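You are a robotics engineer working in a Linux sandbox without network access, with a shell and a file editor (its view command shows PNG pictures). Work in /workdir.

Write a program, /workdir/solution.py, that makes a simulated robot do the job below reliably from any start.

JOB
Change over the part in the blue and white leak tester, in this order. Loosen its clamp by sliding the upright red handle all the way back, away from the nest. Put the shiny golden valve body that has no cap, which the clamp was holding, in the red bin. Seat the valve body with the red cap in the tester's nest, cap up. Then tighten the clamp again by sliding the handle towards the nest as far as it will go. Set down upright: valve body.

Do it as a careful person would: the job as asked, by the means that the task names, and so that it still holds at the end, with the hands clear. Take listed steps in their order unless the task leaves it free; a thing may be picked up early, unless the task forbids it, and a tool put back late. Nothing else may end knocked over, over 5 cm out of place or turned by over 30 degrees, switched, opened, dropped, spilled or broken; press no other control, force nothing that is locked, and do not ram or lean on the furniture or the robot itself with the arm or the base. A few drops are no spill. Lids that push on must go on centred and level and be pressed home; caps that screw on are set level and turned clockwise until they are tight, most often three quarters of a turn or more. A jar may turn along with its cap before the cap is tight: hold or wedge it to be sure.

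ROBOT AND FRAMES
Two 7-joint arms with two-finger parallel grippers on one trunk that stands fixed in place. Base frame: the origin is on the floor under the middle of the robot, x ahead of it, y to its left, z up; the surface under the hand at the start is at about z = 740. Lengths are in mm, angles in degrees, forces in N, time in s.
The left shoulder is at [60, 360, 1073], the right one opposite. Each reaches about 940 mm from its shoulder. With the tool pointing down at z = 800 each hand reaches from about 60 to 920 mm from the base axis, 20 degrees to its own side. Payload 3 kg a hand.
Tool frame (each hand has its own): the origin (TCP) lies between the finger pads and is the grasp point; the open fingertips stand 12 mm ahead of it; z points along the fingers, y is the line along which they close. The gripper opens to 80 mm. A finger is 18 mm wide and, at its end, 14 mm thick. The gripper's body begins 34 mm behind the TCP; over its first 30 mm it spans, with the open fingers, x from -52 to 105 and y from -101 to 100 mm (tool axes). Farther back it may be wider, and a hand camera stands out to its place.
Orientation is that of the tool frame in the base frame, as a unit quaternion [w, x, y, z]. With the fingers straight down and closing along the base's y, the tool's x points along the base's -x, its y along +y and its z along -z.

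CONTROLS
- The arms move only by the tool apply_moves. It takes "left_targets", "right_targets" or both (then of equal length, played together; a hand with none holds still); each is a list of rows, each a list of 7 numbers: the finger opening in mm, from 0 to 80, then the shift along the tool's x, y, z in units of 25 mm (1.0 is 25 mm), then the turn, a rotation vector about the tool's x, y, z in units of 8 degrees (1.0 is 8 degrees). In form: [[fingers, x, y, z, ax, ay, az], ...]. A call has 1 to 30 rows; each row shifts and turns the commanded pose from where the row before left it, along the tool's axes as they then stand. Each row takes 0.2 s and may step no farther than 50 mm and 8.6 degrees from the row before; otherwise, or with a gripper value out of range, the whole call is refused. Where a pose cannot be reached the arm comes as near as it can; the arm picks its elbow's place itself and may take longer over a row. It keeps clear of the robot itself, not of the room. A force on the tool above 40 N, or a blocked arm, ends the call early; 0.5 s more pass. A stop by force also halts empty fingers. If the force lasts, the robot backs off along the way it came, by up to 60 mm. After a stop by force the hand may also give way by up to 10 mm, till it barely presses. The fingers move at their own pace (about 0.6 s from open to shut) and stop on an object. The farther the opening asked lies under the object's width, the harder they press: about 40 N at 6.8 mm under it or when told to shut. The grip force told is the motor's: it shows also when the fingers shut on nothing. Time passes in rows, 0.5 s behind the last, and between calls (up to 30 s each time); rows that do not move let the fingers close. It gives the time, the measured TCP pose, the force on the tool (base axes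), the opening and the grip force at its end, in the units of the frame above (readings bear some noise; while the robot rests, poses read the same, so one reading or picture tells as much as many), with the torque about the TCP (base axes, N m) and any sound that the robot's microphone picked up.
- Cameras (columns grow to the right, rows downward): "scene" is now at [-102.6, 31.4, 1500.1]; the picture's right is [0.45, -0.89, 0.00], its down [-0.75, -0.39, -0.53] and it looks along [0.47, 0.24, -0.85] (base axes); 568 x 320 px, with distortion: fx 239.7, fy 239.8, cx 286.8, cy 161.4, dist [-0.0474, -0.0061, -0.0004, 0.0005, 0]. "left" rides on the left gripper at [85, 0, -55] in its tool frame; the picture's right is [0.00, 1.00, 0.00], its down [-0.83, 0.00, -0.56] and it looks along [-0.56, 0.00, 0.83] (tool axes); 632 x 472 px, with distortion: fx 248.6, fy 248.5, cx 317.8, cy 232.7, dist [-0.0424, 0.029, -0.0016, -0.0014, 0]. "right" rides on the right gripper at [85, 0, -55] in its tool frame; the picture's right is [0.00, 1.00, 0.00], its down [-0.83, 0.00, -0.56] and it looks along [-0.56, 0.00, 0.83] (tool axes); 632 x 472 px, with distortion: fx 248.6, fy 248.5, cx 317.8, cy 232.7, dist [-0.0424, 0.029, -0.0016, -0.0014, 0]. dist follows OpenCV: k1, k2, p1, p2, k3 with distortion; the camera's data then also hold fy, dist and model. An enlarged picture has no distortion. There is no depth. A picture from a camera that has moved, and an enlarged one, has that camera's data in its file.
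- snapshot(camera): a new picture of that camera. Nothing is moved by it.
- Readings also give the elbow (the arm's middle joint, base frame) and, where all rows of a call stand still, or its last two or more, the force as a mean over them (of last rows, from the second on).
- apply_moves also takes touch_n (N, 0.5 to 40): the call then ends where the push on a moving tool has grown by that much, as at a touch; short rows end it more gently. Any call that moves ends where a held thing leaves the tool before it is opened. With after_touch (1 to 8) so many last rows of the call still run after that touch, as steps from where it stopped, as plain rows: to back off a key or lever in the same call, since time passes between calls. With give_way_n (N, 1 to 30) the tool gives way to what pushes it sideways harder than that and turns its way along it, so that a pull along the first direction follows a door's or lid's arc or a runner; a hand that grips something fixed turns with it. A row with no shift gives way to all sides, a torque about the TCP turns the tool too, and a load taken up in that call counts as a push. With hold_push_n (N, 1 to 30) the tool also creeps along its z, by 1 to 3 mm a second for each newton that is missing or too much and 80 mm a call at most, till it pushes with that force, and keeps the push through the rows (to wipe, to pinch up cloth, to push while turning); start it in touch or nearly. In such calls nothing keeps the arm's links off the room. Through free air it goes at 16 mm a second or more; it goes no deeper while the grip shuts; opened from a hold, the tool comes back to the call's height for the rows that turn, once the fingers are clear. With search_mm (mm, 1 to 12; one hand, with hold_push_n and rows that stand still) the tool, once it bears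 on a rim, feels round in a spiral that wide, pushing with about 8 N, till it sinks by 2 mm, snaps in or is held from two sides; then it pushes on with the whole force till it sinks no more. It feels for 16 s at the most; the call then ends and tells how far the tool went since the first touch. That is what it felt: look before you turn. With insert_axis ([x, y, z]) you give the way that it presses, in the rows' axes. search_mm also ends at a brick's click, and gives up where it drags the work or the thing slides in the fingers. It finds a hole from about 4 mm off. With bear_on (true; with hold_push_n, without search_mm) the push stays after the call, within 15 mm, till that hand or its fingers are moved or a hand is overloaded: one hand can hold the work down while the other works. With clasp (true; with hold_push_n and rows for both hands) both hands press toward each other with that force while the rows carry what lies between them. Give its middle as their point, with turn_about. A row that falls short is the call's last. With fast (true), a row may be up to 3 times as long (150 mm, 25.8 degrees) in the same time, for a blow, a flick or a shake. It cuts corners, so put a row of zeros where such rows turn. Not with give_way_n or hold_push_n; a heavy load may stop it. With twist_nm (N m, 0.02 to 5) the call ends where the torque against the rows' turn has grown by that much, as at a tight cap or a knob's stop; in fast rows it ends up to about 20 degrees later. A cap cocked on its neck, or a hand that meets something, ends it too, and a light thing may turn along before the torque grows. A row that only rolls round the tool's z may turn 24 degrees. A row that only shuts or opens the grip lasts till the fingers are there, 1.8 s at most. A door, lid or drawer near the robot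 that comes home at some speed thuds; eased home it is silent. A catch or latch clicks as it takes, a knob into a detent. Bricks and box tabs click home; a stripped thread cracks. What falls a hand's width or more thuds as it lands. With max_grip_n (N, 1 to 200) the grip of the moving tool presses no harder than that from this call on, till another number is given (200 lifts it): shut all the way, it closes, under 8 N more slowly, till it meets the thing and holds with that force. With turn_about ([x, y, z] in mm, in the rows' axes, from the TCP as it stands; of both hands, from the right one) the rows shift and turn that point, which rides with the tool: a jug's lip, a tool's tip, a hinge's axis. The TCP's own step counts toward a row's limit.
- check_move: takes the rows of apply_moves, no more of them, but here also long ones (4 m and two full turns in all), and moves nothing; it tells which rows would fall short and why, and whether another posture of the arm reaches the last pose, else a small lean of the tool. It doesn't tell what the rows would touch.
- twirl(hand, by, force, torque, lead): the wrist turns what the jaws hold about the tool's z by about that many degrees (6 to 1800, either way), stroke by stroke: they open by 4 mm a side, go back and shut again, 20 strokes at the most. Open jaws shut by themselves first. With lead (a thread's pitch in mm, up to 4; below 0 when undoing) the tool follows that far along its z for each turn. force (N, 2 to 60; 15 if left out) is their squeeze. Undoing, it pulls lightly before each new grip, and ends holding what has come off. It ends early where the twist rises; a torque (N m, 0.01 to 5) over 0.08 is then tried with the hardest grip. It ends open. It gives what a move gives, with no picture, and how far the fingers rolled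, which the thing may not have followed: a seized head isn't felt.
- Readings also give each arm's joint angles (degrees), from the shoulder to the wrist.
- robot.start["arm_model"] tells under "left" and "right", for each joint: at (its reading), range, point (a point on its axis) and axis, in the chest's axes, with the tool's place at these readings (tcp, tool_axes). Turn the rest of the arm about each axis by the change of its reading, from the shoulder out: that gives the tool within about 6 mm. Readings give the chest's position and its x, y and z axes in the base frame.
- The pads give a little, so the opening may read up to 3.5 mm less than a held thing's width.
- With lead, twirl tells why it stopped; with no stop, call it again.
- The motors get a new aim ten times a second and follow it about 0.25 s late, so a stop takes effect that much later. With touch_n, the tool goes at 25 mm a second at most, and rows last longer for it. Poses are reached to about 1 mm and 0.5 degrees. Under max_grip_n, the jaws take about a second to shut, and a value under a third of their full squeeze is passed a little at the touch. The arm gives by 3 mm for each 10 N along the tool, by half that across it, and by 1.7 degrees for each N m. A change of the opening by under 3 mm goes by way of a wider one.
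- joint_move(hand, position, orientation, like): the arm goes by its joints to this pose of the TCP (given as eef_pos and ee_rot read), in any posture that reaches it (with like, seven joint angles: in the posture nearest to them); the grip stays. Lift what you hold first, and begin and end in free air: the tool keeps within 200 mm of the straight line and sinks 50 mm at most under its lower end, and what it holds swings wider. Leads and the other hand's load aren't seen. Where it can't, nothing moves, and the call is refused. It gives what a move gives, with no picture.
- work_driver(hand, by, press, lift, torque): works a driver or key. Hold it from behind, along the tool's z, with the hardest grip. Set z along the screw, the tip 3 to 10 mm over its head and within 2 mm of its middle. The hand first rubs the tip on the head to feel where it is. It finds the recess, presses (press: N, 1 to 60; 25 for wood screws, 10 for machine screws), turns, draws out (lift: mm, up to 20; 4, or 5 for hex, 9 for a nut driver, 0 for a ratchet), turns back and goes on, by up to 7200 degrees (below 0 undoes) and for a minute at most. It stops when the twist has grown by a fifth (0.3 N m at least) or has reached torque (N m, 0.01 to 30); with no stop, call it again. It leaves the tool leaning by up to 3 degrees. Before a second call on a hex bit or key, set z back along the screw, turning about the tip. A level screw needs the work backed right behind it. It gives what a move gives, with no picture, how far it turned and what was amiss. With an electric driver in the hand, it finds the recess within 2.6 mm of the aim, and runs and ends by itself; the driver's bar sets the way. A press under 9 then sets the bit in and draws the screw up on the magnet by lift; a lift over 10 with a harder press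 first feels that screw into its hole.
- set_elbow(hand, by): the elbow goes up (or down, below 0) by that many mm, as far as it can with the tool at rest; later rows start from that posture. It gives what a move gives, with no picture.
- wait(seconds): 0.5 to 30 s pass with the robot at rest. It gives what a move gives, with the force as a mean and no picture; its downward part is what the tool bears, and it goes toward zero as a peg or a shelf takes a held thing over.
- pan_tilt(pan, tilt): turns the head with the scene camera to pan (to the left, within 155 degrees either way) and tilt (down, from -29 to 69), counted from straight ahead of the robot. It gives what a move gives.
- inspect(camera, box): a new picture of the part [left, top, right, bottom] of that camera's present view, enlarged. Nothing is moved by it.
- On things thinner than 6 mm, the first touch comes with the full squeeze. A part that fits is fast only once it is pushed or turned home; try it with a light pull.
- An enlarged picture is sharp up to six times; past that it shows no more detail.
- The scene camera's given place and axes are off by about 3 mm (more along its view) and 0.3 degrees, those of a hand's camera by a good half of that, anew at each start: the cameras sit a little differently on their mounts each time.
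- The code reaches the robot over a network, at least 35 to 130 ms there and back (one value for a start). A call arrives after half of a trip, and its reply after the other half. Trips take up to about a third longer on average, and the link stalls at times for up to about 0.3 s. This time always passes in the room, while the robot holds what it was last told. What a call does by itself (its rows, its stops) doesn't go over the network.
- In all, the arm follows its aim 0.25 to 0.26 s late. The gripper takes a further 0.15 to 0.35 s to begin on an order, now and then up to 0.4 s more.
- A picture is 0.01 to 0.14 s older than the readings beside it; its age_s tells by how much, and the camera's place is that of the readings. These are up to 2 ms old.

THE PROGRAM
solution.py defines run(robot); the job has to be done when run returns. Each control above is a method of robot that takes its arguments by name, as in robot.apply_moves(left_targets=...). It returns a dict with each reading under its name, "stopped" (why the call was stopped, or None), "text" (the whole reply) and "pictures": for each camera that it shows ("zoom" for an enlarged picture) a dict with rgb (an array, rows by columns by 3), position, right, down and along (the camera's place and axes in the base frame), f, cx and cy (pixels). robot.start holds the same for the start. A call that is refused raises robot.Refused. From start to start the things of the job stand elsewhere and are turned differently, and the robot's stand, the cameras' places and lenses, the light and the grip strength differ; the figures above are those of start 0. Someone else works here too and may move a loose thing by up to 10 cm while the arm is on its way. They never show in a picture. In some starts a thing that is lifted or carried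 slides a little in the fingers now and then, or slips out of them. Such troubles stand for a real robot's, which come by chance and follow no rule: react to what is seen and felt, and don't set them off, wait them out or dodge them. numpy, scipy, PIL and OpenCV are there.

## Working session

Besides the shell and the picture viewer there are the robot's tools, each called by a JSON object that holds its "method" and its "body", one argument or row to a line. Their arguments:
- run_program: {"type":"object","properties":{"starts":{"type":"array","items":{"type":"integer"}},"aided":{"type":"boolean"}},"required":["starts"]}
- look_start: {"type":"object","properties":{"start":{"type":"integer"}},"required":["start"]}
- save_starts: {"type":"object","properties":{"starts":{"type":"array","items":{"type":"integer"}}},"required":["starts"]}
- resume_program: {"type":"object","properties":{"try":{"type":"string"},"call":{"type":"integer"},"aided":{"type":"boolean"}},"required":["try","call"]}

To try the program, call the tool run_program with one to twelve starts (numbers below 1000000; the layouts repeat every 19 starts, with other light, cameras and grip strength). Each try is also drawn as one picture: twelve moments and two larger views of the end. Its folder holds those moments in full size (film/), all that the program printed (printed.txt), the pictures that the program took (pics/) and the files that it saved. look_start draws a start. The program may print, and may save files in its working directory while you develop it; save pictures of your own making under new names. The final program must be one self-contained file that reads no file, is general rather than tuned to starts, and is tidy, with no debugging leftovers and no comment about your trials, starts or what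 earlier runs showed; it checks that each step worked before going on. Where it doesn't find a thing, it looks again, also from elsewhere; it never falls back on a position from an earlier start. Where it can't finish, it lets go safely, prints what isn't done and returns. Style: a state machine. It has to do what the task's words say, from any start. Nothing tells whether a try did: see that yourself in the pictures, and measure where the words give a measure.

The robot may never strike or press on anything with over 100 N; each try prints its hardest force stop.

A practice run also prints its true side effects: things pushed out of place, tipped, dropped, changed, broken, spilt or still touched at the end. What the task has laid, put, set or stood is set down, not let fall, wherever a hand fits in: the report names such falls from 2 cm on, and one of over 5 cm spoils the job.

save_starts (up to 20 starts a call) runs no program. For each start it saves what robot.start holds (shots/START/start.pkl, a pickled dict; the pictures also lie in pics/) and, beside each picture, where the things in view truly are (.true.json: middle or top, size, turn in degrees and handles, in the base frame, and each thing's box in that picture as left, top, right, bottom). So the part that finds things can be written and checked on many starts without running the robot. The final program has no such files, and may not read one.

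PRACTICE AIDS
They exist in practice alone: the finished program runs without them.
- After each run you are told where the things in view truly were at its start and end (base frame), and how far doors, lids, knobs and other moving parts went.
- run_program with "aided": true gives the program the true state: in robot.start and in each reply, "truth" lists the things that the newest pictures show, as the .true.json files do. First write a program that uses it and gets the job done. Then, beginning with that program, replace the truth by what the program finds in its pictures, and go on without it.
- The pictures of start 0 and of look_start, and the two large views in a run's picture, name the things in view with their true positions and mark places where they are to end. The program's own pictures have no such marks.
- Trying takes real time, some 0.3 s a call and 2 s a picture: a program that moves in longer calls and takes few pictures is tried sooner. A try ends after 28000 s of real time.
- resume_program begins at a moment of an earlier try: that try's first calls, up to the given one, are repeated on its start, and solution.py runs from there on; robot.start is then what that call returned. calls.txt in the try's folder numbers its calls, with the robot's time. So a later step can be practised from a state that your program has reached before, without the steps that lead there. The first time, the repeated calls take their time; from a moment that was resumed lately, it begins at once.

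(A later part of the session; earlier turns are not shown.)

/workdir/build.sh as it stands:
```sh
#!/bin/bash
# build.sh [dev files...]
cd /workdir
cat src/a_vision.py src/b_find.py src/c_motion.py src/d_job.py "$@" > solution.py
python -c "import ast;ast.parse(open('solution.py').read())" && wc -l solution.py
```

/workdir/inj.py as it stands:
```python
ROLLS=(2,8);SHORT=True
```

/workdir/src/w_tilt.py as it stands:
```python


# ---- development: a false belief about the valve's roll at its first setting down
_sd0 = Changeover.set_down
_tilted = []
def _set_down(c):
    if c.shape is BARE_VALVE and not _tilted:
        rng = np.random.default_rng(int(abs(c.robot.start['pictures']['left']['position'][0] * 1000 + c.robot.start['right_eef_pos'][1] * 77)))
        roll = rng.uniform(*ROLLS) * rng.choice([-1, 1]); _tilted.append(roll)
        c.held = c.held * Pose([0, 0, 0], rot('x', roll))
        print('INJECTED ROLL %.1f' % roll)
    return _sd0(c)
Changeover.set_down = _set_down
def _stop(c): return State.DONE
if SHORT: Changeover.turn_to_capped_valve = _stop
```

{"method": "run_program", "body": {
  "starts": [59,19,65],
  "aided": true
}}

```text
start 59: the program ran to its end; ended at 77 s after 50 calls; force stops 0; side effects: none; picture: runs/049_start59/film.png
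truly, at the start (base frame, mm): tester clamp middle [740.0, 45.0, 811.0], slid to 27.0 (shut 0.0, open 35.0); cracked valve body middle [740.0, 135.0, 795.0], turned -90.0 degrees; scrap bin middle [346.0, -51.0, 770.0], turned 13.0 degrees; capped valve body middle [400.0, 80.0, 767.0], turned -90.0 degrees; leak tester nest top [740.0, 135.0, 768.0], turned -90.0 degrees; press lever middle [812.0, -240.0, 1095.0], turned to -0.0 degrees (shut 0.0, open 100.0); press ram middle [800.0, -190.0, 966.0], slid to 0.0 (shut 0.0, open 42.0); rework bin middle [530.0, -250.0, 770.0], turned -88.0 degrees; brass valve blank middle [595.0, 400.0, 771.0], turned -88.0 degrees; marking punch middle [800.0, -190.0, 867.0], slid to -0.0 (shut 0.0, open 5.0); finished parts tray middle [555.0, 200.0, 750.0], turned -90.0 degrees; brass valve blank middle [525.0, 470.0, 771.0], turned -96.0 degrees; sponge middle [530.0, -430.0, 756.0]; blank tray middle [560.0, 470.0, 750.0], turned -90.0 degrees; air valve lever middle [850.0, 124.0, 924.0], turned to 0.0 degrees (shut 0.0, open 90.0); bench scale tare button middle [739.0, 425.0, 759.0], slid to -0.0 (shut 0.0, open 2.0)
truly, at the end (base frame, mm): tester clamp middle [740.0, 18.0, 811.0], slid to 0.0 (shut 0.0, open 35.0); cracked valve body middle [346.0, -53.0, 771.0], turned -149.0 degrees; scrap bin middle [346.0, -51.0, 770.0], turned 13.0 degrees; capped valve body middle [400.0, 80.0, 767.0], turned -90.0 degrees; leak tester nest top [740.0, 135.0, 768.0], turned -90.0 degrees; red dust cap middle [400.0, 74.0, 791.0], turned -90.0 degrees; small spray bottle trigger middle [295.0, -670.0, 920.0], turned to -0.0 degrees (shut 0.0, open 20.0); rework bin middle [530.0, -250.0, 770.0], turned -88.0 degrees; small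 spray bottle middle [300.0, -640.0, 852.0], turned 80.0 degrees; finished parts tray middle [555.0, 200.0, 750.0], turned -90.0 degrees; sponge middle [530.0, -430.0, 756.0]; oil jug middle [620.0, -615.0, 812.0], turned 10.0 degrees; press ram middle [800.0, -190.0, 966.0], slid to 0.0 (shut 0.0, open 42.0)
truly, parts that move: tester clamp slides from 0 (shut) to 35 (open) mm: 27 at the start, -0 to 27.2 on the way, 0 at the end; press lever turns from 0 (shut) to 100 (open) degrees: -0 at the start, -0 to -0 on the way, -0 at the end; press ram slides from 0 (shut) to 42 (open) mm: 0 at the start, 0 to 0 on the way, 0 at the end; marking punch slides from 0 (shut) to 5 (open) mm: -0 at the start, -0 to -0 on the way, -0 at the end; air valve lever turns from 0 (shut) to 90 (open) degrees: 0 at the start, 0 to 0 on the way, 0 at the end; bench scale tare button slides from 0 (shut) to 2 (open) mm: -0 at the start, -0 to -0 on the way, -0 at the end; small spray bottle trigger turns from 0 (shut) to 20 (open) degrees: -0 at the start, -0 to -0 on the way, -0 at the end; test button slides from 0 (shut) to 4 (open) mm: -0 at the start, -0 to -0 on the way, -0 at the end
INJECTED ROLL -7.7
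Not done: seat the capped valve body in the nest; tighten the clamp

start 19: the program ran to its end; ended at 78 s after 52 calls; force stops 0; side effects: none; picture: runs/049_start19/film.png
truly, at the start (base frame, mm): tester clamp middle [790.0, 95.0, 811.0], slid to 27.0 (shut 0.0, open 35.0); cracked valve body middle [790.0, 185.0, 795.0], turned -90.0 degrees; scrap bin middle [522.0, -14.0, 770.0], turned 132.0 degrees; capped valve body middle [450.0, 130.0, 767.0], turned -90.0 degrees; leak tester nest top [790.0, 185.0, 768.0], turned -90.0 degrees; press lever middle [862.0, -190.0, 1095.0], turned to -0.0 degrees (shut 0.0, open 100.0); press ram middle [850.0, -140.0, 966.0], slid to 0.0 (shut 0.0, open 42.0); rework bin middle [580.0, -200.0, 770.0], turned -88.0 degrees; red dust cap middle [450.0, 124.0, 791.0], turned -90.0 degrees; finished parts tray middle [605.0, 250.0, 750.0], turned -90.0 degrees; marking punch middle [850.0, -140.0, 867.0], slid to -0.0 (shut 0.0, open 5.0); sponge middle [580.0, -380.0, 756.0]; brass valve blank middle [645.0, 450.0, 771.0], turned -88.0 degrees; brass valve blank middle [575.0, 520.0, 771.0], turned -96.0 degrees; brush switch middle [797.0, -380.0, 780.0], turned to -30.0 degrees (shut -30.0, open 30.0); air valve lever middle [900.0, 174.0, 924.0], turned to 0.0 degrees (shut 0.0, open 90.0)
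truly, at the end (base frame, mm): tester clamp middle [790.0, 68.0, 811.0], slid to 0.0 (shut 0.0, open 35.0); cracked valve body middle [520.0, -14.0, 771.0], turned -29.0 degrees; scrap bin middle [522.0, -14.0, 770.0], turned 132.0 degrees; capped valve body middle [450.0, 130.0, 767.0], turned -90.0 degrees; leak tester nest top [790.0, 185.0, 768.0], turned -90.0 degrees; red dust cap middle [450.0, 124.0, 791.0], turned -90.0 degrees; small spray bottle trigger middle [345.0, -620.0, 920.0], turned to -0.0 degrees (shut 0.0, open 20.0); rework bin middle [580.0, -200.0, 770.0], turned -88.0 degrees; press ram middle [850.0, -140.0, 966.0], slid to 0.0 (shut 0.0, open 42.0); marking punch middle [850.0, -140.0, 867.0], slid to -0.0 (shut 0.0, open 5.0); small spray bottle middle [350.0, -590.0, 852.0], turned 80.0 degrees; finished parts tray middle [605.0, 250.0, 750.0], turned -90.0 degrees; test button middle [900.0, 80.0, 897.0], slid to -0.0 (shut 0.0, open 4.0); press lever middle [862.0, -190.0, 1095.0], turned to -0.0 degrees (shut 0.0, open 100.0); air valve lever middle [900.0, 174.0, 924.0], turned to 0.0 degrees (shut 0.0, open 90.0); sponge middle [580.0, -380.0, 756.0]
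truly, parts that move: tester clamp slides from 0 (shut) to 35 (open) mm: 27 at the start, 0 to 27.4 on the way, 0 at the end; press lever turns from 0 (shut) to 100 (open) degrees: -0 at the start, -0 to -0 on the way, -0 at the end; press ram slides from 0 (shut) to 42 (open) mm: 0 at the start, 0 to 0 on the way, 0 at the end; marking punch slides from 0 (shut) to 5 (open) mm: -0 at the start, -0 to -0 on the way, -0 at the end; brush switch turns from -30 (shut) to 30 (open) degrees: -30 at the start, -30 to -30 on the way, -30 at the end; air valve lever turns from 0 (shut) to 90 (open) degrees: 0 at the start, 0 to 0 on the way, 0 at the end; small spray bottle trigger turns from 0 (shut) to 20 (open) degrees: -0 at the start, -0 to -0 on the way, -0 at the end; test button slides from 0 (shut) to 4 (open) mm: -0 at the start, -0 to -0 on the way, -0 at the end
INJECTED ROLL 5.9
Not done: seat the capped valve body in the nest; tighten the clamp

start 65: the program ran to its end; ended at 75 s after 51 calls; force stops 0; side effects: none; picture: runs/049_start65/film.png
truly, at the start (base frame, mm): tester clamp middle [790.0, 45.0, 811.0], slid to 27.0 (shut 0.0, open 35.0); cracked valve body middle [790.0, 135.0, 795.0], turned -90.0 degrees; scrap bin middle [652.0, -77.0, 770.0], turned 151.0 degrees; capped valve body middle [450.0, 80.0, 767.0], turned -90.0 degrees; leak tester nest top [790.0, 135.0, 768.0], turned -90.0 degrees; press lever middle [862.0, -240.0, 1095.0], turned to -0.0 degrees (shut 0.0, open 100.0); press ram middle [850.0, -190.0, 966.0], slid to 0.0 (shut 0.0, open 42.0); red dust cap middle [450.0, 74.0, 791.0], turned -90.0 degrees; rework bin middle [580.0, -250.0, 770.0], turned -88.0 degrees; finished parts tray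 middle [605.0, 200.0, 750.0], turned -90.0 degrees; marking punch middle [850.0, -190.0, 867.0], slid to -0.0 (shut 0.0, open 5.0); brass valve blank middle [645.0, 400.0, 771.0], turned -88.0 degrees; sponge middle [580.0, -430.0, 756.0]; brass valve blank middle [575.0, 470.0, 771.0], turned -96.0 degrees; brush switch middle [797.0, -430.0, 780.0], turned to -30.0 degrees (shut -30.0, open 30.0); blank tray middle [610.0, 470.0, 750.0], turned -90.0 degrees
truly, at the end (base frame, mm): tester clamp middle [790.0, 18.0, 811.0], slid to -0.0 (shut 0.0, open 35.0); cracked valve body middle [647.0, -77.0, 772.0], turned -115.0 degrees; scrap bin middle [652.0, -77.0, 770.0], turned 151.0 degrees; capped valve body middle [450.0, 80.0, 767.0], turned -90.0 degrees; leak tester nest top [790.0, 135.0, 768.0], turned -90.0 degrees; press ram middle [850.0, -190.0, 966.0], slid to 0.0 (shut 0.0, open 42.0); marking punch middle [850.0, -190.0, 867.0], slid to -0.0 (shut 0.0, open 5.0); test button middle [900.0, 30.0, 897.0], slid to -0.0 (shut 0.0, open 4.0); rework bin middle [580.0, -250.0, 770.0], turned -88.0 degrees; small spray bottle trigger middle [345.0, -670.0, 920.0], turned to -0.0 degrees (shut 0.0, open 20.0); press lever middle [862.0, -240.0, 1095.0], turned to -0.0 degrees (shut 0.0, open 100.0); red dust cap middle [450.0, 74.0, 791.0], turned -90.0 degrees; small spray bottle middle [350.0, -640.0, 852.0], turned 80.0 degrees; finished parts tray middle [605.0, 200.0, 750.0], turned -90.0 degrees; brush switch middle [797.0, -430.0, 780.0], turned to -30.0 degrees (shut -30.0, open 30.0); sponge middle [580.0, -430.0, 756.0]
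truly, parts that move: tester clamp slides from 0 (shut) to 35 (open) mm: 27 at the start, -0 to 27 on the way, -0 at the end; press lever turns from 0 (shut) to 100 (open) degrees: -0 at the start, -0 to -0 on the way, -0 at the end; press ram slides from 0 (shut) to 42 (open) mm: 0 at the start, 0 to 0 on the way, 0 at the end; marking punch slides from 0 (shut) to 5 (open) mm: -0 at the start, -0 to -0 on the way, -0 at the end; brush switch turns from -30 (shut) to 30 (open) degrees: -30 at the start, -30 to -30 on the way, -30 at the end; small spray bottle trigger turns from 0 (shut) to 20 (open) degrees: -0 at the start, -0 to -0 on the way, -0 at the end; air valve lever turns from 0 (shut) to 90 (open) degrees: 0 at the start, 0 to 0 on the way, 0 at the end; test button slides from 0 (shut) to 4 (open) mm: -0 at the start, -0 to -0 on the way, -0 at the end
INJECTED ROLL 6.8
Not done: seat the capped valve body in the nest; tighten the clamp
```

```bash
cd /workdir && for s in 59 19 65; do echo == $s; sed -n '/^ *[0-9.]* PLAN/,$p' runs/049_start$s/log.txt | grep -v "valve fit\|cpu\|look" | cut -c1-170 | head -48; done
```

```text
== 59
  34.8 PLAN valve ([741.5 134.3 786.2] yaw -90.5 tilt 1.4)
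  34.8     chose True left 30.70 pick yaw 28 lean 0 target ([345.5 -51.9 764.8] yaw -149.7 tilt 0.0) put yaw -32 lean 0
  34.8 TAKE valve ([741.5 134.3 786.2] yaw -90.5 tilt 0.0)
  39.9     l 8 to [741.4 128.3 847.7] yaw 28 lean 0 err [ 0.1  0.3 -1.7] w 30.70 F [-0.50, 0.20, 1.00]  
  41.1     l 2 to [740.7 129.3 849.5] yaw 28 lean 0 err [0.  0.2 0.1] w 30.70 F [-0.60, -0.30, 0.10]  
  43.5     l 8 to [740.7 129.3 821. ] yaw 28 lean 0 err [ 0.3 -0.4  1.8] w 30.70 F [0.50, 0.10, -0.40]  
  44.7     l 1 to [740.7 129.3 821. ] yaw 28 lean 0 err [ 0.3 -0.4  1.8] w 17.40 F [1.00, 0.80, -0.10]  
  44.7     LOAD same ([740.7 135.1 788.5] yaw -90.3 tilt 0.1) true [[740.00, 134.00, 795.00], -90.00, 0]
  44.7 CARRY valve ([740.7 135.3 788. ] yaw -90.0 tilt 0.0)
  46.5     l 5 to [740.7 129.3 877.1] yaw 28 lean 0 err [0.4 0.5 2.1] w 17.40 F [0.00, 0.20, -2.80]  
  46.5     LOAD same ([741.5 136.2 844.1] yaw -89.4 tilt 0.1) true [[740.00, 135.00, 852.00], -90.00, 0]
  51.6     l 22 to [340.5 -55.3 877.2] yaw -31 lean 0 err [0.8 1.7 2.1] w 17.30 F [-0.40, 0.50, -3.70]  
  51.6     LOAD same ([346.1 -50.7 844.7] yaw -147.6 tilt 0.2) true [[345.00, -50.00, 852.00], -147.00, 0]
  51.6     bin ([346.  -51.8 740. ] yaw 103.1 tilt 0.0)
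  51.6 PRINT INJECTED ROLL -7.7
  51.6 SET_DOWN valve ([740.7 135.3 788. ] yaw -90.0 tilt 0.0)
  52.9     l 2 to [338.1 -50.8 877.4] yaw -33 lean 8 err [-0.1 -0.3  0.8] w 17.30 F [-0.10, -1.30, -3.80]  
  56.1     l 13 to [338.1 -50.8 814.2] yaw -33 lean 8 err [-0.2 -2.5  1.2] w 17.30 F [-0.40, 0.20, -2.30]  
  57.1     l 2 to [338.1 -50.8 814.2] yaw -33 lean 8 err [ 0.7  1.1 -0.8] w 17.30 F [0.30, 0.10, -3.10]  
  58.8     l 5 to [338.1 -50.8 804.2] yaw -33 lean 8 err [ 0.6  0.3 -0.3] w 17.30 F [0.00, 0.00, -3.20]  
  61.5     l 60 to [338.1 -50.8 774.2] yaw -33 lean 8 err [ 0.1  1.2 25.3] w 17.30 F [0.30, -0.40, -3.00] TOUCH 
  62.7     l 51 to [338.1 -50.8 774.2] yaw -33 lean 8 err [ 0.   1.  25.3] w 17.30 F [-0.50, 0.90, -2.40] TOUCH 
  62.7 BALANCE valve ([345.6 -50.8 765.1] yaw -149.8 tilt 0.2)
  63.9     l 1 to [338.1 -49.8 799.5] yaw -33 lean 8 err [ 0.  -0.2  0.2] w 22.40 F [-0.90, -0.90, 0.00]  
  66.3     l 9 to [340.4 -53.8 800.1] yaw 30 lean 0 err [-0.5 -1.4  0.2] w 22.30 F [0.20, 0.10, -0.10]  
  67.3     l 1 to [340.4 -53.8 800.1] yaw 30 lean 0 err [-0.5 -1.4  0.2] w 30.20 F [0.60, -0.90, 0.10]  
  67.3     BALANCE aside -1.0 [([346.1 -52.7 765. ] yaw -149.2 tilt 0.4), 0.92] true [[346.00, -53.00, 771.00], -149.00, 0]
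  70.2     l 1 to [340.4 -53.8 800.1] yaw 30 lean 0 err [-0.5 -1.4  0.2] w 40.20 F [0.30, 0.30, -0.20]  
  72.5     l 8 to [340.4 -53.8 920. ] yaw 30 lean 0 err [-0.8 -0.3  1.1] w 40.20 F [-0.10, 0.60, 0.20]  
  72.5 FIND valve ([346.1 -52.7 765. ] yaw -149.2 tilt 0.4)
  74.8     l 7 to [266.1 -52.7 930. ] yaw -0 lean 0 err [-1.4  1.2  0.6] w 80.00 F [-0.30, 0.10, -0.20]  
  77.0     l 7 to [396.1 -52.7 930. ] yaw -0 lean 0 err [-0.2  2.   0. ] w 80.00 F [0.20, -0.40, 0.80]  
  77.0     bin ([346.6 -51.9 740. ] yaw 13.3 tilt 0.0)
  77.0     fit_valve 2 capped [([346.9 -53.4 764.4] yaw -148.8 tilt 111.1), 0.84]
  77.0     fit_valve 2 bare [([347.  -53.4 763.9] yaw -148.8 tilt 1.8), 0.93]
  77.0     EXAMINED ([347.  -53.4 763.9] yaw -148.8 tilt 1.8) true [[346.00, -53.00, 771.00], -149.00, 0]
  77.0 PRINT Not done: seat the capped valve body in the nest; tighten the clamp
== 19
  34.4 PLAN valve ([791.  185.2 786.9] yaw -89.9 tilt 2.3)
  34.4     chose True left 30.70 pick yaw -28 lean 0 target ([521.1 -12.4 764.8] yaw -29.9 tilt 0.0) put yaw 32 lean 0
  34.4 TAKE valve ([791.  185.2 786.9] yaw -89.9 tilt 0.0)
  38.2     l 8 to [791.  179.2 848.3] yaw -28 lean 0 err [ 1.1 -0.3 -1. ] w 31.10 F [-0.40, 0.80, -0.20]  
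  39.4     l 2 to [790.  178.6 849.4] yaw -28 lean 0 err [0.6 0.2 0.4] w 31.10 F [0.20, 1.00, 0.50]  
  41.5     l 8 to [790.  178.6 820.9] yaw -28 lean 0 err [0.2 0.4 1.2] w 31.10 F [-1.20, 0.40, 1.90]  
  42.7     l 1 to [790.  178.6 820.9] yaw -28 lean 0 err [0.3 0.4 1.3] w 17.40 F [-0.80, -0.30, 2.60]  
  42.7     LOAD same ([789.7 185.4 789.3] yaw -89.9 tilt 0.1) true [[790.00, 185.00, 795.00], -90.00, 0]
  42.7 CARRY valve ([790.  184.6 787.9] yaw -89.8 tilt 0.0)
  44.5     l 5 to [790.  178.6 876. ] yaw -28 lean 0 err [0.4 0.2 0.3] w 17.40 F [-0.30, 0.70, -2.70]  
  44.5     LOAD same ([790.9 183.9 842. ] yaw -90.5 tilt 0.1) true [[790.00, 185.00, 849.00], -90.00, 0]
  48.8     l 18 to [527.1 -15.3 876. ] yaw 32 lean 0 err [ 0.4 -1.  -1.7] w 17.40 F [-0.30, 0.10, -2.80]  
  48.8     LOAD same ([522.6 -13.8 841.3] yaw -30.5 tilt 0.4) true [[522.00, -14.00, 848.00], -30.00, 1]
  48.8     bin ([522.3 -14.8 740. ] yaw 42.0 tilt 0.1)
  48.8 PRINT INJECTED ROLL 5.9
  48.8 SET_DOWN valve ([790.  184.6 787.9] yaw -89.8 tilt 0.0)
  50.3     l 2 to [528.2 -12.2 876.3] yaw 33 lean 5 err [-0.2  0.4  1. ] w 17.40 F [-0.60, 0.00, -2.80]  
  53.5     l 13 to [528.2 -12.2 813.1] yaw 33 lean 5 err [0.2 0.  0.9] w 17.40 F [0.50, 0.00, -3.20]  
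  54.5     l 2 to [528.2 -12.2 813.1] yaw 33 lean 5 err [-0.7 -0.3 -0.2] w 17.40 F [-1.00, -0.50, -3.30]  
  55.4     l 2 to [528.2 -12.2 813.1] yaw 33 lean 5 err [0.7 1.  0.2] w 17.40 F [0.10, -0.10, -3.10]  
  57.0     l 5 to [528.2 -12.2 803.1] yaw 33 lean 5 err [ 1.   0.8 -0.2] w 17.40 F [0.10, -0.60, -3.30]  
  60.5     l 60 to [528.2 -12.2 773.1] yaw 33 lean 5 err [-0.3 -0.3 25.5] w 17.40 F [0.70, -0.20, -1.70] TOUCH 
  61.9     l 51 to [528.2 -12.2 773.1] yaw 33 lean 5 err [ 0.7  0.3 25.7] w 17.40 F [-0.30, -0.40, -2.70] TOUCH 
  63.3     l 52 to [528.2 -12.2 773.1] yaw 33 lean 5 err [ 0.2  0.2 25.7] w 17.40 F [-0.70, 0.10, -3.10] TOUCH 
  63.3 BALANCE valve ([521.2 -12.3 765.5] yaw -29.7 tilt 0.3)
  64.5     l 1 to [528.4 -12.  798.8] yaw 33 lean 6 err [ 0.2 -0.2  0.2] w 22.50 F [0.30, 0.50, -0.80]  
  66.9     l 9 to [526.4 -15.3 800.5] yaw -30 lean 0 err [-0.1 -0.2  0.6] w 22.30 F [0.90, -0.60, 0.10]  
  68.1     l 1 to [526.4 -15.3 800.5] yaw -30 lean 0 err [-0.2 -0.3  0.6] w 30.40 F [-0.50, 0.20, 0.50]  
  68.1     BALANCE aside -1.4 [([520.7 -14.5 765.1] yaw -28.8 tilt 2.8), 0.92] true [[520.00, -14.00, 771.00], -29.00, 0]
  71.1     l 1 to [526.4 -15.3 800.5] yaw -30 lean 0 err [-0.2 -0.3  0.6] w 40.40 F [-0.50, 0.10, 0.30]  
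  73.4     l 8 to [526.4 -15.3 920. ] yaw -30 lean 0 err [-0.2 -0.9  0.5] w 40.40 F [0.50, 0.60, -0.30]  
  73.4 FIND valve ([520.7 -14.5 765.1] yaw -28.8 tilt 2.8)
  75.8     l 7 to [440.7 -14.5 930. ] yaw -0 lean 0 err [ 0.1 -0.6 -0.2] w 80.00 F [-0.70, 0.30, 0.30]  
  78.0     l 7 to [570.7 -14.5 930. ] yaw -0 lean 0 err [ 0.1 -0.8 -0.3] w 80.00 F [-0.40, -0.40, 0.20]  
  78.0     bin ([522.4 -14.5 740. ] yaw 41.9 tilt 0.0)
  78.0     fit_valve 2 capped [([520.4 -14.3 765.7] yaw -28.3 tilt 123.9), 0.85]
  78.0     fit_valve 2 bare [([520.9 -14.4 764.9] yaw -29.1 tilt 3.7), 0.94]
  78.0     EXAMINED ([520.9 -14.4 764.9] yaw -29.1 tilt 3.7) true [[520.00, -14.00, 771.00], -29.00, 0]
  78.0 PRINT Not done: seat the capped valve body in the nest; tighten the clamp
== 65
  34.1 PLAN valve ([791.8 134.7 786. ] yaw -90.4 tilt 0.7)
  34.1     chose True left 30.70 pick yaw 28 lean 0 target ([652.5 -76.  764.8] yaw -120.2 tilt 0.0) put yaw -2 lean 0
  34.1 TAKE valve ([791.8 134.7 786. ] yaw -90.4 tilt 0.0)
  37.8     l 8 to [791.8 128.7 847.5] yaw 28 lean 0 err [ 2.3  1.6 -3.2] w 30.60 F [0.60, -0.20, 0.00]  
  38.9     l 2 to [791.5 129.8 849.4] yaw 28 lean 0 err [ 0.2 -1.   0.3] w 30.60 F [-0.50, -0.10, 0.00]  
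  41.0     l 8 to [791.5 129.8 821. ] yaw 28 lean 0 err [-0.7 -1.8  1.5] w 30.60 F [-0.60, -0.30, 0.70]  
  42.0     l 2 to [791.5 129.8 822.5] yaw 28 lean 0 err [-0.3 -0.2  0. ] w 30.60 F [0.40, 0.80, 0.10]  
  43.1     l 1 to [791.5 129.8 822.5] yaw 28 lean 0 err [-0.2 -0.3  0.2] w 17.60 F [0.30, -0.70, 1.40]  
  43.1     LOAD same ([791.1 135.7 788.3] yaw -90.7 tilt 0.1) true [[790.00, 135.00, 795.00], -90.00, 0]
  43.1 CARRY valve ([791.5 135.8 788. ] yaw -89.9 tilt 0.0)
  44.8     l 5 to [791.5 129.8 877. ] yaw 28 lean 0 err [-0.7 -1.   0.5] w 17.60 F [0.20, -0.20, -2.40]  
  44.8     LOAD same ([790.9 135.4 842.8] yaw -90.3 tilt 0.2) true [[789.00, 134.00, 850.00], -90.00, 1]
  48.7     l 16 to [649.9 -81.6 877.1] yaw -1 lean 0 err [-1.1 -1.4 -0.3] w 17.10 F [-0.10, -0.60, -3.10]  
  48.7     LOAD same ([650.  -77.1 842.3] yaw -110.1 tilt 0.4) true [[649.00, -77.00, 849.00], -109.00, 1]
  48.7     bin ([651.5 -76.3 740. ] yaw 60.9 tilt 0.0)
  48.7 PRINT INJECTED ROLL 6.8
  48.7 SET_DOWN valve ([791.5 135.8 788. ] yaw -89.9 tilt 0.0)
  50.2     l 3 to [654.  -83.4 876.7] yaw -11 lean 7 err [-0.1  1.3  0.4] w 17.10 F [0.10, -0.40, -2.50]  
  53.4     l 13 to [654.  -83.4 813.4] yaw -11 lean 7 err [ 0.3 -0.2  1. ] w 17.10 F [0.00, 0.40, -2.80]  
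  54.3     l 2 to [654.  -83.4 813.4] yaw -11 lean 7 err [-0.4  0.6 -0.2] w 17.10 F [0.10, 0.20, -2.40]  
  55.9     l 5 to [654.  -83.4 803.4] yaw -11 lean 7 err [-0.4  1.  -0.5] w 17.10 F [0.00, -0.10, -3.00]  
  58.6     l 60 to [654.  -83.4 773.4] yaw -11 lean 7 err [ 0.4  1.  25.9] w 17.10 F [-0.80, 0.50, -2.20] TOUCH 
  60.0     l 52 to [654.  -83.4 773.4] yaw -11 lean 7 err [ 0.4  0.8 25.9] w 17.10 F [0.70, -0.40, -2.80] TOUCH 
  60.0 BALANCE valve ([652.9 -75.2 765.7] yaw -120.1 tilt 0.1)
  61.1     l 1 to [654.4 -82.6 799.3] yaw -11 lean 6 err [-0.2 -1.1  0.3] w 21.80 F [0.00, 0.70, -0.30]  
  63.7     l 10 to [649.9 -80.4 800.7] yaw 60 lean 0 err [-0.3 -0.1  0.1] w 21.80 F [-0.10, 0.40, 0.40]  
  64.8     l 1 to [649.9 -80.4 800.7] yaw 60 lean 0 err [-0.3 -0.1  0. ] w 31.00 F [0.00, -0.30, 0.60]  
  64.8     BALANCE aside 3.7 [([647.4 -77.3 765.8] yaw -114.9 tilt 1.1), 0.98] true [[647.00, -77.00, 772.00], -115.00, 0]
  67.6     l 1 to [649.9 -80.4 800.7] yaw 60 lean 0 err [-0.3  0.   0. ] w 41.00 F [-0.70, -0.40, -0.10]  
  69.8     l 8 to [649.9 -80.4 920. ] yaw 60 lean 0 err [-0.3 -0.1  0.4] w 41.00 F [0.20, 0.30, -0.30]  
  69.8 FIND valve ([647.4 -77.3 765.8] yaw -114.9 tilt 1.1)
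  73.0     l 11 to [567.4 -77.3 930. ] yaw -0 lean 0 err [-1.1 -1.   0. ] w 79.90 F [-0.20, 0.70, -0.40]  
  75.0     l 7 to [697.4 -77.3 930. ] yaw -0 lean 0 err [-0.7 -0.4 -0.9] w 79.90 F [0.30, 0.10, -0.30]  
  75.0     bin ([652.6 -77.  740. ] yaw 60.9 tilt 0.0)
  75.0     fit_valve 2 capped [([647.7 -77.2 765. ] yaw -115.4 tilt 122.3), 0.87]
  75.0     fit_valve 2 bare [([647.7 -77.1 764.8] yaw -115.4 tilt 0.9), 0.95]
  75.0     EXAMINED ([647.7 -77.1 764.8] yaw -115.4 tilt 0.9) true [[647.00, -77.00, 772.00], -115.00, 0]
  75.0 PRINT Not done: seat the capped valve body in the nest; tighten the clamp
```

```bash
cd /workdir && sed -i "s/c.held = c.held \* Pose(\[0, 0, 0\], rot('x', roll))/c.held = c.held * Pose([0, 0, 33], rot('x', roll)) * Pose([0, 0, -33], np.eye(3))/" src/w_tilt.py && echo "ROLLS=(2,10);SHORT=True" > inj.py && ./build.sh src/z_dev.py inj.py src/w_tilt.py
```

```text
1267 solution.py
```

{"method": "run_program", "body": {
  "starts": [52,60,61,68,69,70],
  "aided": true
}}

```text
start 52: the program ran to its end; ended at 82 s after 54 calls; force stops 0; side effects: none; picture: runs/050_start52/film.png
truly, at the start (base frame, mm): tester clamp middle [740.0, 45.0, 811.0], slid to 27.0 (shut 0.0, open 35.0); cracked valve body middle [740.0, 135.0, 795.0], turned -90.0 degrees; scrap bin middle [524.0, -37.0, 770.0], turned 9.0 degrees; capped valve body middle [400.0, 80.0, 767.0], turned -90.0 degrees; leak tester nest top [740.0, 135.0, 768.0], turned -90.0 degrees; press lever middle [812.0, -240.0, 1095.0], turned to -0.0 degrees (shut 0.0, open 100.0); press ram middle [800.0, -190.0, 966.0], slid to 0.0 (shut 0.0, open 42.0); marking punch middle [800.0, -190.0, 867.0], slid to -0.0 (shut 0.0, open 5.0); rework bin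 middle [530.0, -250.0, 770.0], turned -88.0 degrees; deburring brush middle [870.0, -430.0, 883.0], turned to 0.0 degrees (shut 0.0, open 360.0); brush switch middle [747.0, -430.0, 780.0], turned to -30.0 degrees (shut -30.0, open 30.0); finished parts tray middle [555.0, 200.0, 750.0], turned -90.0 degrees; brass valve blank middle [595.0, 400.0, 771.0], turned -88.0 degrees; sponge middle [530.0, -430.0, 756.0]; red dust cap middle [400.0, 74.0, 791.0], turned -90.0 degrees; brass valve blank middle [525.0, 470.0, 771.0], turned -96.0 degrees
truly, at the end (base frame, mm): tester clamp middle [740.0, 18.0, 811.0], slid to 0.0 (shut 0.0, open 35.0); cracked valve body middle [525.0, -38.0, 771.0], turned -150.0 degrees; scrap bin middle [524.0, -37.0, 770.0], turned 9.0 degrees; capped valve body middle [400.0, 80.0, 767.0], turned -90.0 degrees; leak tester nest top [740.0, 135.0, 768.0], turned -90.0 degrees; red dust cap middle [400.0, 74.0, 791.0], turned -90.0 degrees; press ram middle [800.0, -190.0, 966.0], slid to 0.0 (shut 0.0, open 42.0); marking punch middle [800.0, -190.0, 867.0], slid to -0.0 (shut 0.0, open 5.0); rework bin middle [530.0, -250.0, 770.0], turned -88.0 degrees; test button middle [850.0, 30.0, 897.0], slid to -0.0 (shut 0.0, open 4.0); small spray bottle trigger middle [295.0, -670.0, 920.0], turned to -0.0 degrees (shut 0.0, open 20.0); finished parts tray middle [555.0, 200.0, 750.0], turned -90.0 degrees; air valve lever middle [850.0, 124.0, 924.0], turned to 0.0 degrees (shut 0.0, open 90.0); press lever middle [812.0, -240.0, 1095.0], turned to -0.0 degrees (shut 0.0, open 100.0); small spray bottle middle [300.0, -640.0, 852.0], turned 80.0 degrees; sponge middle [530.0, -430.0, 756.0]
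truly, parts that move: tester clamp slides from 0 (shut) to 35 (open) mm: 27 at the start, -0 to 27.5 on the way, 0 at the end; press lever turns from 0 (shut) to 100 (open) degrees: -0 at the start, -0 to -0 on the way, -0 at the end; press ram slides from 0 (shut) to 42 (open) mm: 0 at the start, 0 to 0 on the way, 0 at the end; marking punch slides from 0 (shut) to 5 (open) mm: -0 at the start, -0 to -0 on the way, -0 at the end; deburring brush turns from 0 (shut) to 360 (open) degrees: 0 at the start, 0 to 0 on the way, 0 at the end; brush switch turns from -30 (shut) to 30 (open) degrees: -30 at the start, -30 to -30 on the way, -30 at the end; air valve lever turns from 0 (shut) to 90 (open) degrees: 0 at the start, 0 to 0 on the way, 0 at the end; test button slides from 0 (shut) to 4 (open) mm: -0 at the start, -0 to -0 on the way, -0 at the end
INJECTED ROLL -3.0
Not done: seat the capped valve body in the nest; tighten the clamp

start 60: the program ran to its end; ended at 108 s after 84 calls; force stops 0; side effects: none; picture: runs/050_start60/film.png
truly, at the start (base frame, mm): tester clamp middle [740.0, -5.0, 811.0], slid to 27.0 (shut 0.0, open 35.0); cracked valve body middle [740.0, 85.0, 795.0], turned -90.0 degrees; scrap bin middle [607.0, -76.0, 770.0], turned 37.0 degrees; capped valve body middle [400.0, 30.0, 767.0], turned -90.0 degrees; leak tester nest top [740.0, 85.0, 768.0], turned -90.0 degrees; press lever middle [812.0, -290.0, 1095.0], turned to -0.0 degrees (shut 0.0, open 100.0); press ram middle [800.0, -240.0, 966.0], slid to 0.0 (shut 0.0, open 42.0); air valve lever middle [850.0, 74.0, 924.0], turned to 0.0 degrees (shut 0.0, open 90.0); finished parts tray middle [555.0, 150.0, 750.0], turned -90.0 degrees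; brass valve blank middle [595.0, 350.0, 771.0], turned -88.0 degrees; rework bin middle [530.0, -300.0, 770.0], turned -88.0 degrees; marking punch middle [800.0, -240.0, 867.0], slid to -0.0 (shut 0.0, open 5.0); brass valve blank middle [525.0, 420.0, 771.0], turned -96.0 degrees; red dust cap middle [400.0, 24.0, 791.0], turned -90.0 degrees; bench scale tare button middle [739.0, 375.0, 759.0], slid to -0.0 (shut 0.0, open 2.0); test button middle [850.0, -20.0, 897.0], slid to -0.0 (shut 0.0, open 4.0)
truly, at the end (base frame, mm): tester clamp middle [740.0, -32.0, 811.0], slid to 0.0 (shut 0.0, open 35.0); cracked valve body middle [614.0, -61.0, 771.0], turned -151.0 degrees; scrap bin middle [607.0, -76.0, 770.0], turned 37.0 degrees; capped valve body middle [400.0, 30.0, 767.0], turned -90.0 degrees; leak tester nest top [740.0, 85.0, 768.0], turned -90.0 degrees; test button middle [850.0, -20.0, 897.0], slid to -0.0 (shut 0.0, open 4.0); press ram middle [800.0, -240.0, 966.0], slid to 0.0 (shut 0.0, open 42.0); marking punch middle [800.0, -240.0, 867.0], slid to -0.0 (shut 0.0, open 5.0); finished parts tray middle [555.0, 150.0, 750.0], turned -90.0 degrees; red dust cap middle [400.0, 24.0, 791.0], turned -90.0 degrees; press lever middle [812.0, -290.0, 1095.0], turned to -0.0 degrees (shut 0.0, open 100.0); rework bin middle [530.0, -300.0, 770.0], turned -88.0 degrees; small spray bottle trigger middle [295.0, -720.0, 920.0], turned to -0.0 degrees (shut 0.0, open 20.0); small spray bottle middle [300.0, -690.0, 852.0], turned 80.0 degrees; sponge middle [530.0, -480.0, 756.0]; oil jug middle [620.0, -665.0, 812.0], turned 10.0 degrees
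truly, parts that move: tester clamp slides from 0 (shut) to 35 (open) mm: 27 at the start, -0 to 27.2 on the way, 0 at the end; press lever turns from 0 (shut) to 100 (open) degrees: -0 at the start, -0 to -0 on the way, -0 at the end; press ram slides from 0 (shut) to 42 (open) mm: 0 at the start, 0 to 0 on the way, 0 at the end; air valve lever turns from 0 (shut) to 90 (open) degrees: 0 at the start, 0 to 0 on the way, 0 at the end; marking punch slides from 0 (shut) to 5 (open) mm: -0 at the start, -0 to -0 on the way, -0 at the end; bench scale tare button slides from 0 (shut) to 2 (open) mm: -0 at the start, -0 to -0 on the way, -0 at the end; test button slides from 0 (shut) to 4 (open) mm: -0 at the start, -0 to -0 on the way, -0 at the end; small spray bottle trigger turns from 0 (shut) to 20 (open) degrees: -0 at the start, -0 to -0 on the way, -0 at the end
INJECTED ROLL -7.0
Not done: seat the capped valve body in the nest; tighten the clamp

start 61: the program ran to its end; ended at 92 s after 61 calls; force stops 0; side effects: none; picture: runs/050_start61/film.png
truly, at the start (base frame, mm): tester clamp middle [740.0, 45.0, 811.0], slid to 27.0 (shut 0.0, open 35.0); cracked valve body middle [740.0, 135.0, 795.0], turned -90.0 degrees; scrap bin middle [363.0, -240.0, 770.0], turned 114.0 degrees; capped valve body middle [400.0, 80.0, 767.0], turned -90.0 degrees; leak tester nest top [740.0, 135.0, 768.0], turned -90.0 degrees; press lever middle [812.0, -240.0, 1095.0], turned to -0.0 degrees (shut 0.0, open 100.0); press ram middle [800.0, -190.0, 966.0], slid to 0.0 (shut 0.0, open 42.0); finished parts tray middle [555.0, 200.0, 750.0], turned -90.0 degrees; red dust cap middle [400.0, 74.0, 791.0], turned -90.0 degrees; marking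 punch middle [800.0, -190.0, 867.0], slid to -0.0 (shut 0.0, open 5.0); brass valve blank middle [595.0, 400.0, 771.0], turned -88.0 degrees; deburring brush middle [870.0, -430.0, 883.0], turned to 0.0 degrees (shut 0.0, open 360.0); rework bin middle [530.0, -250.0, 770.0], turned -88.0 degrees; brush switch middle [747.0, -430.0, 780.0], turned to -30.0 degrees (shut -30.0, open 30.0); sponge middle [530.0, -430.0, 756.0]; brass valve blank middle [525.0, 470.0, 771.0], turned -96.0 degrees
truly, at the end (base frame, mm): tester clamp middle [740.0, 18.0, 811.0], slid to -0.0 (shut 0.0, open 35.0); cracked valve body middle [360.0, -245.0, 771.0], turned -114.0 degrees; scrap bin middle [363.0, -240.0, 770.0], turned 114.0 degrees; capped valve body middle [400.0, 80.0, 767.0], turned -90.0 degrees; leak tester nest top [740.0, 135.0, 768.0], turned -90.0 degrees; rework bin middle [530.0, -250.0, 770.0], turned -88.0 degrees; sponge middle [530.0, -430.0, 756.0]; small spray bottle trigger middle [295.0, -670.0, 920.0], turned to -0.0 degrees (shut 0.0, open 20.0); red dust cap middle [400.0, 74.0, 791.0], turned -90.0 degrees; small spray bottle middle [300.0, -640.0, 852.0], turned 80.0 degrees; press ram middle [800.0, -190.0, 966.0], slid to 0.0 (shut 0.0, open 42.0); oil jug middle [620.0, -615.0, 812.0], turned 10.0 degrees; brush switch middle [747.0, -430.0, 780.0], turned to -30.0 degrees (shut -30.0, open 30.0); press lever middle [812.0, -240.0, 1095.0], turned to -0.0 degrees (shut 0.0, open 100.0)
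truly, parts that move: tester clamp slides from 0 (shut) to 35 (open) mm: 27 at the start, -0 to 27 on the way, -0 at the end; press lever turns from 0 (shut) to 100 (open) degrees: -0 at the start, -0 to -0 on the way, -0 at the end; press ram slides from 0 (shut) to 42 (open) mm: 0 at the start, 0 to 0 on the way, 0 at the end; marking punch slides from 0 (shut) to 5 (open) mm: -0 at the start, -0 to -0 on the way, -0 at the end; deburring brush turns from 0 (shut) to 360 (open) degrees: 0 at the start, 0 to 0 on the way, 0 at the end; brush switch turns from -30 (shut) to 30 (open) degrees: -30 at the start, -30 to -30 on the way, -30 at the end; air valve lever turns from 0 (shut) to 90 (open) degrees: 0 at the start, 0 to 0 on the way, 0 at the end; test button slides from 0 (shut) to 4 (open) mm: -0 at the start, -0 to -0 on the way, -0 at the end
INJECTED ROLL 8.9
Not done: seat the capped valve body in the nest; tighten the clamp

start 68: the program ran to its end; ended at 93 s after 63 calls; force stops 0; side effects: none; picture: runs/050_start68/film.png
truly, at the start (base frame, mm): tester clamp middle [740.0, -5.0, 811.0], slid to 27.0 (shut 0.0, open 35.0); cracked valve body middle [740.0, 85.0, 795.0], turned -90.0 degrees; scrap bin middle [637.0, -143.0, 770.0], turned -90.0 degrees; capped valve body middle [400.0, 30.0, 767.0], turned -90.0 degrees; leak tester nest top [740.0, 85.0, 768.0], turned -90.0 degrees; press lever middle [812.0, -290.0, 1095.0], turned to -0.0 degrees (shut 0.0, open 100.0); press ram middle [800.0, -240.0, 966.0], slid to 0.0 (shut 0.0, open 42.0); air valve lever middle [850.0, 74.0, 924.0], turned to 0.0 degrees (shut 0.0, open 90.0); marking punch middle [800.0, -240.0, 867.0], slid to -0.0 (shut 0.0,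 open 5.0); rework bin middle [530.0, -300.0, 770.0], turned -88.0 degrees; finished parts tray middle [555.0, 150.0, 750.0], turned -90.0 degrees; brass valve blank middle [595.0, 350.0, 771.0], turned -88.0 degrees; test button middle [850.0, -20.0, 897.0], slid to -0.0 (shut 0.0, open 4.0); sponge middle [530.0, -480.0, 756.0]; bench scale tare button middle [739.0, 375.0, 759.0], slid to -0.0 (shut 0.0, open 2.0); brush switch middle [747.0, -480.0, 780.0], turned to -30.0 degrees (shut -30.0, open 30.0)
truly, at the end (base frame, mm): tester clamp middle [740.0, -32.0, 811.0], slid to -0.0 (shut 0.0, open 35.0); cracked valve body middle [606.0, -134.0, 769.0], turned -117.0 degrees; scrap bin middle [636.0, -143.0, 770.0], turned -90.0 degrees; capped valve body middle [400.0, 30.0, 767.0], turned -90.0 degrees; leak tester nest top [740.0, 85.0, 768.0], turned -90.0 degrees; red dust cap middle [400.0, 24.0, 791.0], turned -90.0 degrees; small spray bottle trigger middle [295.0, -720.0, 920.0], turned to -0.0 degrees (shut 0.0, open 20.0); finished parts tray middle [555.0, 150.0, 750.0], turned -90.0 degrees; air valve lever middle [850.0, 74.0, 924.0], turned to 0.0 degrees (shut 0.0, open 90.0); small spray bottle middle [300.0, -690.0, 852.0], turned 80.0 degrees; sponge middle [530.0, -480.0, 756.0]; test button middle [850.0, -20.0, 897.0], slid to -0.0 (shut 0.0, open 4.0); oil jug middle [620.0, -665.0, 812.0], turned 10.0 degrees; rework bin middle [530.0, -300.0, 770.0], turned -88.0 degrees; press ram middle [800.0, -240.0, 966.0], slid to 0.0 (shut 0.0, open 42.0); brass valve blank middle [595.0, 350.0, 771.0], turned -88.0 degrees
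truly, parts that move: tester clamp slides from 0 (shut) to 35 (open) mm: 27 at the start, -0 to 27 on the way, -0 at the end; press lever turns from 0 (shut) to 100 (open) degrees: -0 at the start, -0 to -0 on the way, -0 at the end; press ram slides from 0 (shut) to 42 (open) mm: 0 at the start, 0 to 0 on the way, 0 at the end; air valve lever turns from 0 (shut) to 90 (open) degrees: 0 at the start, 0 to 0 on the way, 0 at the end; marking punch slides from 0 (shut) to 5 (open) mm: -0 at the start, -0 to -0 on the way, -0 at the end; test button slides from 0 (shut) to 4 (open) mm: -0 at the start, -0 to -0 on the way, -0 at the end; bench scale tare button slides from 0 (shut) to 2 (open) mm: -0 at the start, -0 to -0 on the way, -0 at the end; brush switch turns from -30 (shut) to 30 (open) degrees: -30 at the start, -30 to -30 on the way, -30 at the end
INJECTED ROLL 6.4
BALANCE: stopped in row 2 (left hand): the held thing left the tool; the commanded pose is now the measured one
The old valve body lies in the red bin, where the hand cannot stand it upright.
Not done: put the old valve body in the red bin; seat the capped valve body in the nest; tighten the clamp

start 69: the program ran to its end; ended at 129 s after 99 calls; force stops 0; side effects: none; picture: runs/050_start69/film.png
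truly, at the start (base frame, mm): tester clamp middle [740.0, -5.0, 811.0], slid to 27.0 (shut 0.0, open 35.0); cracked valve body middle [740.0, 85.0, 795.0], turned -90.0 degrees; scrap bin middle [316.0, -217.0, 770.0], turned 101.0 degrees; capped valve body middle [400.0, 30.0, 767.0], turned -90.0 degrees; leak tester nest top [740.0, 85.0, 768.0], turned -90.0 degrees; air valve lever middle [850.0, 74.0, 924.0], turned to 0.0 degrees (shut 0.0, open 90.0); press lever middle [812.0, -290.0, 1095.0], turned to -0.0 degrees (shut 0.0, open 100.0); press ram middle [800.0, -240.0, 966.0], slid to 0.0 (shut 0.0, open 42.0); test button middle [850.0, -20.0, 897.0], slid to -0.0 (shut 0.0, open 4.0); rework bin middle [530.0, -300.0, 770.0], turned -88.0 degrees; finished parts tray middle [555.0, 150.0, 750.0], turned -90.0 degrees; marking punch middle [800.0, -240.0, 867.0], slid to -0.0 (shut 0.0, open 5.0); brass valve blank middle [595.0, 350.0, 771.0], turned -88.0 degrees; bench scale tare button middle [739.0, 375.0, 759.0], slid to -0.0 (shut 0.0, open 2.0); sponge middle [530.0, -480.0, 756.0]; red dust cap middle [400.0, 24.0, 791.0], turned -90.0 degrees
truly, at the end (base frame, mm): tester clamp middle [740.0, -32.0, 811.0], slid to 0.0 (shut 0.0, open 35.0); cracked valve body middle [323.0, -200.0, 772.0], turned -144.0 degrees; scrap bin middle [316.0, -216.0, 770.0], turned 101.0 degrees; capped valve body middle [400.0, 30.0, 767.0], turned -90.0 degrees; leak tester nest top [740.0, 85.0, 768.0], turned -90.0 degrees; rework bin middle [530.0, -300.0, 770.0], turned -88.0 degrees; red dust cap middle [400.0, 24.0, 791.0], turned -90.0 degrees; small spray bottle trigger middle [295.0, -720.0, 920.0], turned to -0.0 degrees (shut 0.0, open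 20.0); sponge middle [530.0, -480.0, 756.0]; small spray bottle middle [300.0, -690.0, 852.0], turned 80.0 degrees; oil jug middle [620.0, -665.0, 812.0], turned 10.0 degrees; press ram middle [800.0, -240.0, 966.0], slid to 0.0 (shut 0.0, open 42.0); finished parts tray middle [555.0, 150.0, 750.0], turned -90.0 degrees
truly, parts that move: tester clamp slides from 0 (shut) to 35 (open) mm: 27 at the start, -0 to 27.1 on the way, 0 at the end; air valve lever turns from 0 (shut) to 90 (open) degrees: 0 at the start, 0 to 0 on the way, 0 at the end; press lever turns from 0 (shut) to 100 (open) degrees: -0 at the start, -0 to -0 on the way, -0 at the end; press ram slides from 0 (shut) to 42 (open) mm: 0 at the start, 0 to 0 on the way, 0 at the end; test button slides from 0 (shut) to 4 (open) mm: -0 at the start, -0 to -0 on the way, -0 at the end; marking punch slides from 0 (shut) to 5 (open) mm: -0 at the start, -0 to -0 on the way, -0 at the end; bench scale tare button slides from 0 (shut) to 2 (open) mm: -0 at the start, -0 to -0 on the way, -0 at the end; small spray bottle trigger turns from 0 (shut) to 20 (open) degrees: -0 at the start, -0 to -0 on the way, -0 at the end
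INJECTED ROLL -10.0
Not done: seat the capped valve body in the nest; tighten the clamp

start 70: the program ran to its end; ended at 89 s after 60 calls; force stops 0; side effects: none; picture: runs/050_start70/film.png
truly, at the start (base frame, mm): tester clamp middle [740.0, -5.0, 811.0], slid to 27.0 (shut 0.0, open 35.0); cracked valve body middle [740.0, 85.0, 795.0], turned -90.0 degrees; scrap bin middle [300.0, -119.0, 770.0], turned -160.0 degrees; capped valve body middle [400.0, 30.0, 767.0], turned -90.0 degrees; leak tester nest top [740.0, 85.0, 768.0], turned -90.0 degrees; air valve lever middle [850.0, 74.0, 924.0], turned to 0.0 degrees (shut 0.0, open 90.0); press lever middle [812.0, -290.0, 1095.0], turned to -0.0 degrees (shut 0.0, open 100.0); finished parts tray middle [555.0, 150.0, 750.0], turned -90.0 degrees; press ram middle [800.0, -240.0, 966.0], slid to 0.0 (shut 0.0, open 42.0); brass valve blank middle [595.0, 350.0, 771.0], turned -88.0 degrees; rework bin middle [530.0, -300.0, 770.0], turned -88.0 degrees; marking punch middle [800.0, -240.0, 867.0], slid to -0.0 (shut 0.0, open 5.0); bench scale tare button middle [739.0, 375.0, 759.0], slid to -0.0 (shut 0.0, open 2.0); brass valve blank middle [525.0, 420.0, 771.0], turned -96.0 degrees; blank tray middle [560.0, 420.0, 750.0], turned -90.0 degrees; red dust cap middle [400.0, 24.0, 791.0], turned -90.0 degrees
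truly, at the end (base frame, mm): tester clamp middle [740.0, -32.0, 811.0], slid to 0.0 (shut 0.0, open 35.0); cracked valve body middle [308.0, -149.0, 766.0], turned -164.0 degrees; scrap bin middle [301.0, -121.0, 770.0], turned -159.0 degrees; capped valve body middle [400.0, 30.0, 767.0], turned -90.0 degrees; leak tester nest top [740.0, 85.0, 768.0], turned -90.0 degrees; red dust cap middle [400.0, 24.0, 791.0], turned -90.0 degrees; small spray bottle trigger middle [295.0, -720.0, 920.0], turned to -0.0 degrees (shut 0.0, open 20.0); small spray bottle middle [300.0, -690.0, 852.0], turned 80.0 degrees; sponge middle [530.0, -480.0, 756.0]; rework bin middle [530.0, -300.0, 770.0], turned -88.0 degrees; oil jug middle [620.0, -665.0, 812.0], turned 10.0 degrees; press ram middle [800.0, -240.0, 966.0], slid to 0.0 (shut 0.0, open 42.0); press lever middle [812.0, -290.0, 1095.0], turned to -0.0 degrees (shut 0.0, open 100.0); finished parts tray middle [555.0, 150.0, 750.0], turned -90.0 degrees
truly, parts that move: tester clamp slides from 0 (shut) to 35 (open) mm: 27 at the start, -0 to 27.1 on the way, 0 at the end; air valve lever turns from 0 (shut) to 90 (open) degrees: 0 at the start, 0 to 0 on the way, 0 at the end; press lever turns from 0 (shut) to 100 (open) degrees: -0 at the start, -0 to -0 on the way, -0 at the end; press ram slides from 0 (shut) to 42 (open) mm: 0 at the start, 0 to 0 on the way, 0 at the end; marking punch slides from 0 (shut) to 5 (open) mm: -0 at the start, -0 to -0 on the way, -0 at the end; bench scale tare button slides from 0 (shut) to 2 (open) mm: -0 at the start, -0 to -0 on the way, -0 at the end; test button slides from 0 (shut) to 4 (open) mm: -0 at the start, -0 to -0 on the way, -0 at the end; small spray bottle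 trigger turns from 0 (shut) to 20 (open) degrees: -0 at the start, -0 to -0 on the way, -0 at the end
INJECTED ROLL -9.2
BALANCE: stopped in row 1 (left hand): the held thing left the tool; the commanded pose is now the measured one
The old valve body lies in the red bin, where the hand cannot stand it upright.
Not done: put the old valve body in the red bin; seat the capped valve body in the nest; tighten the clamp
```

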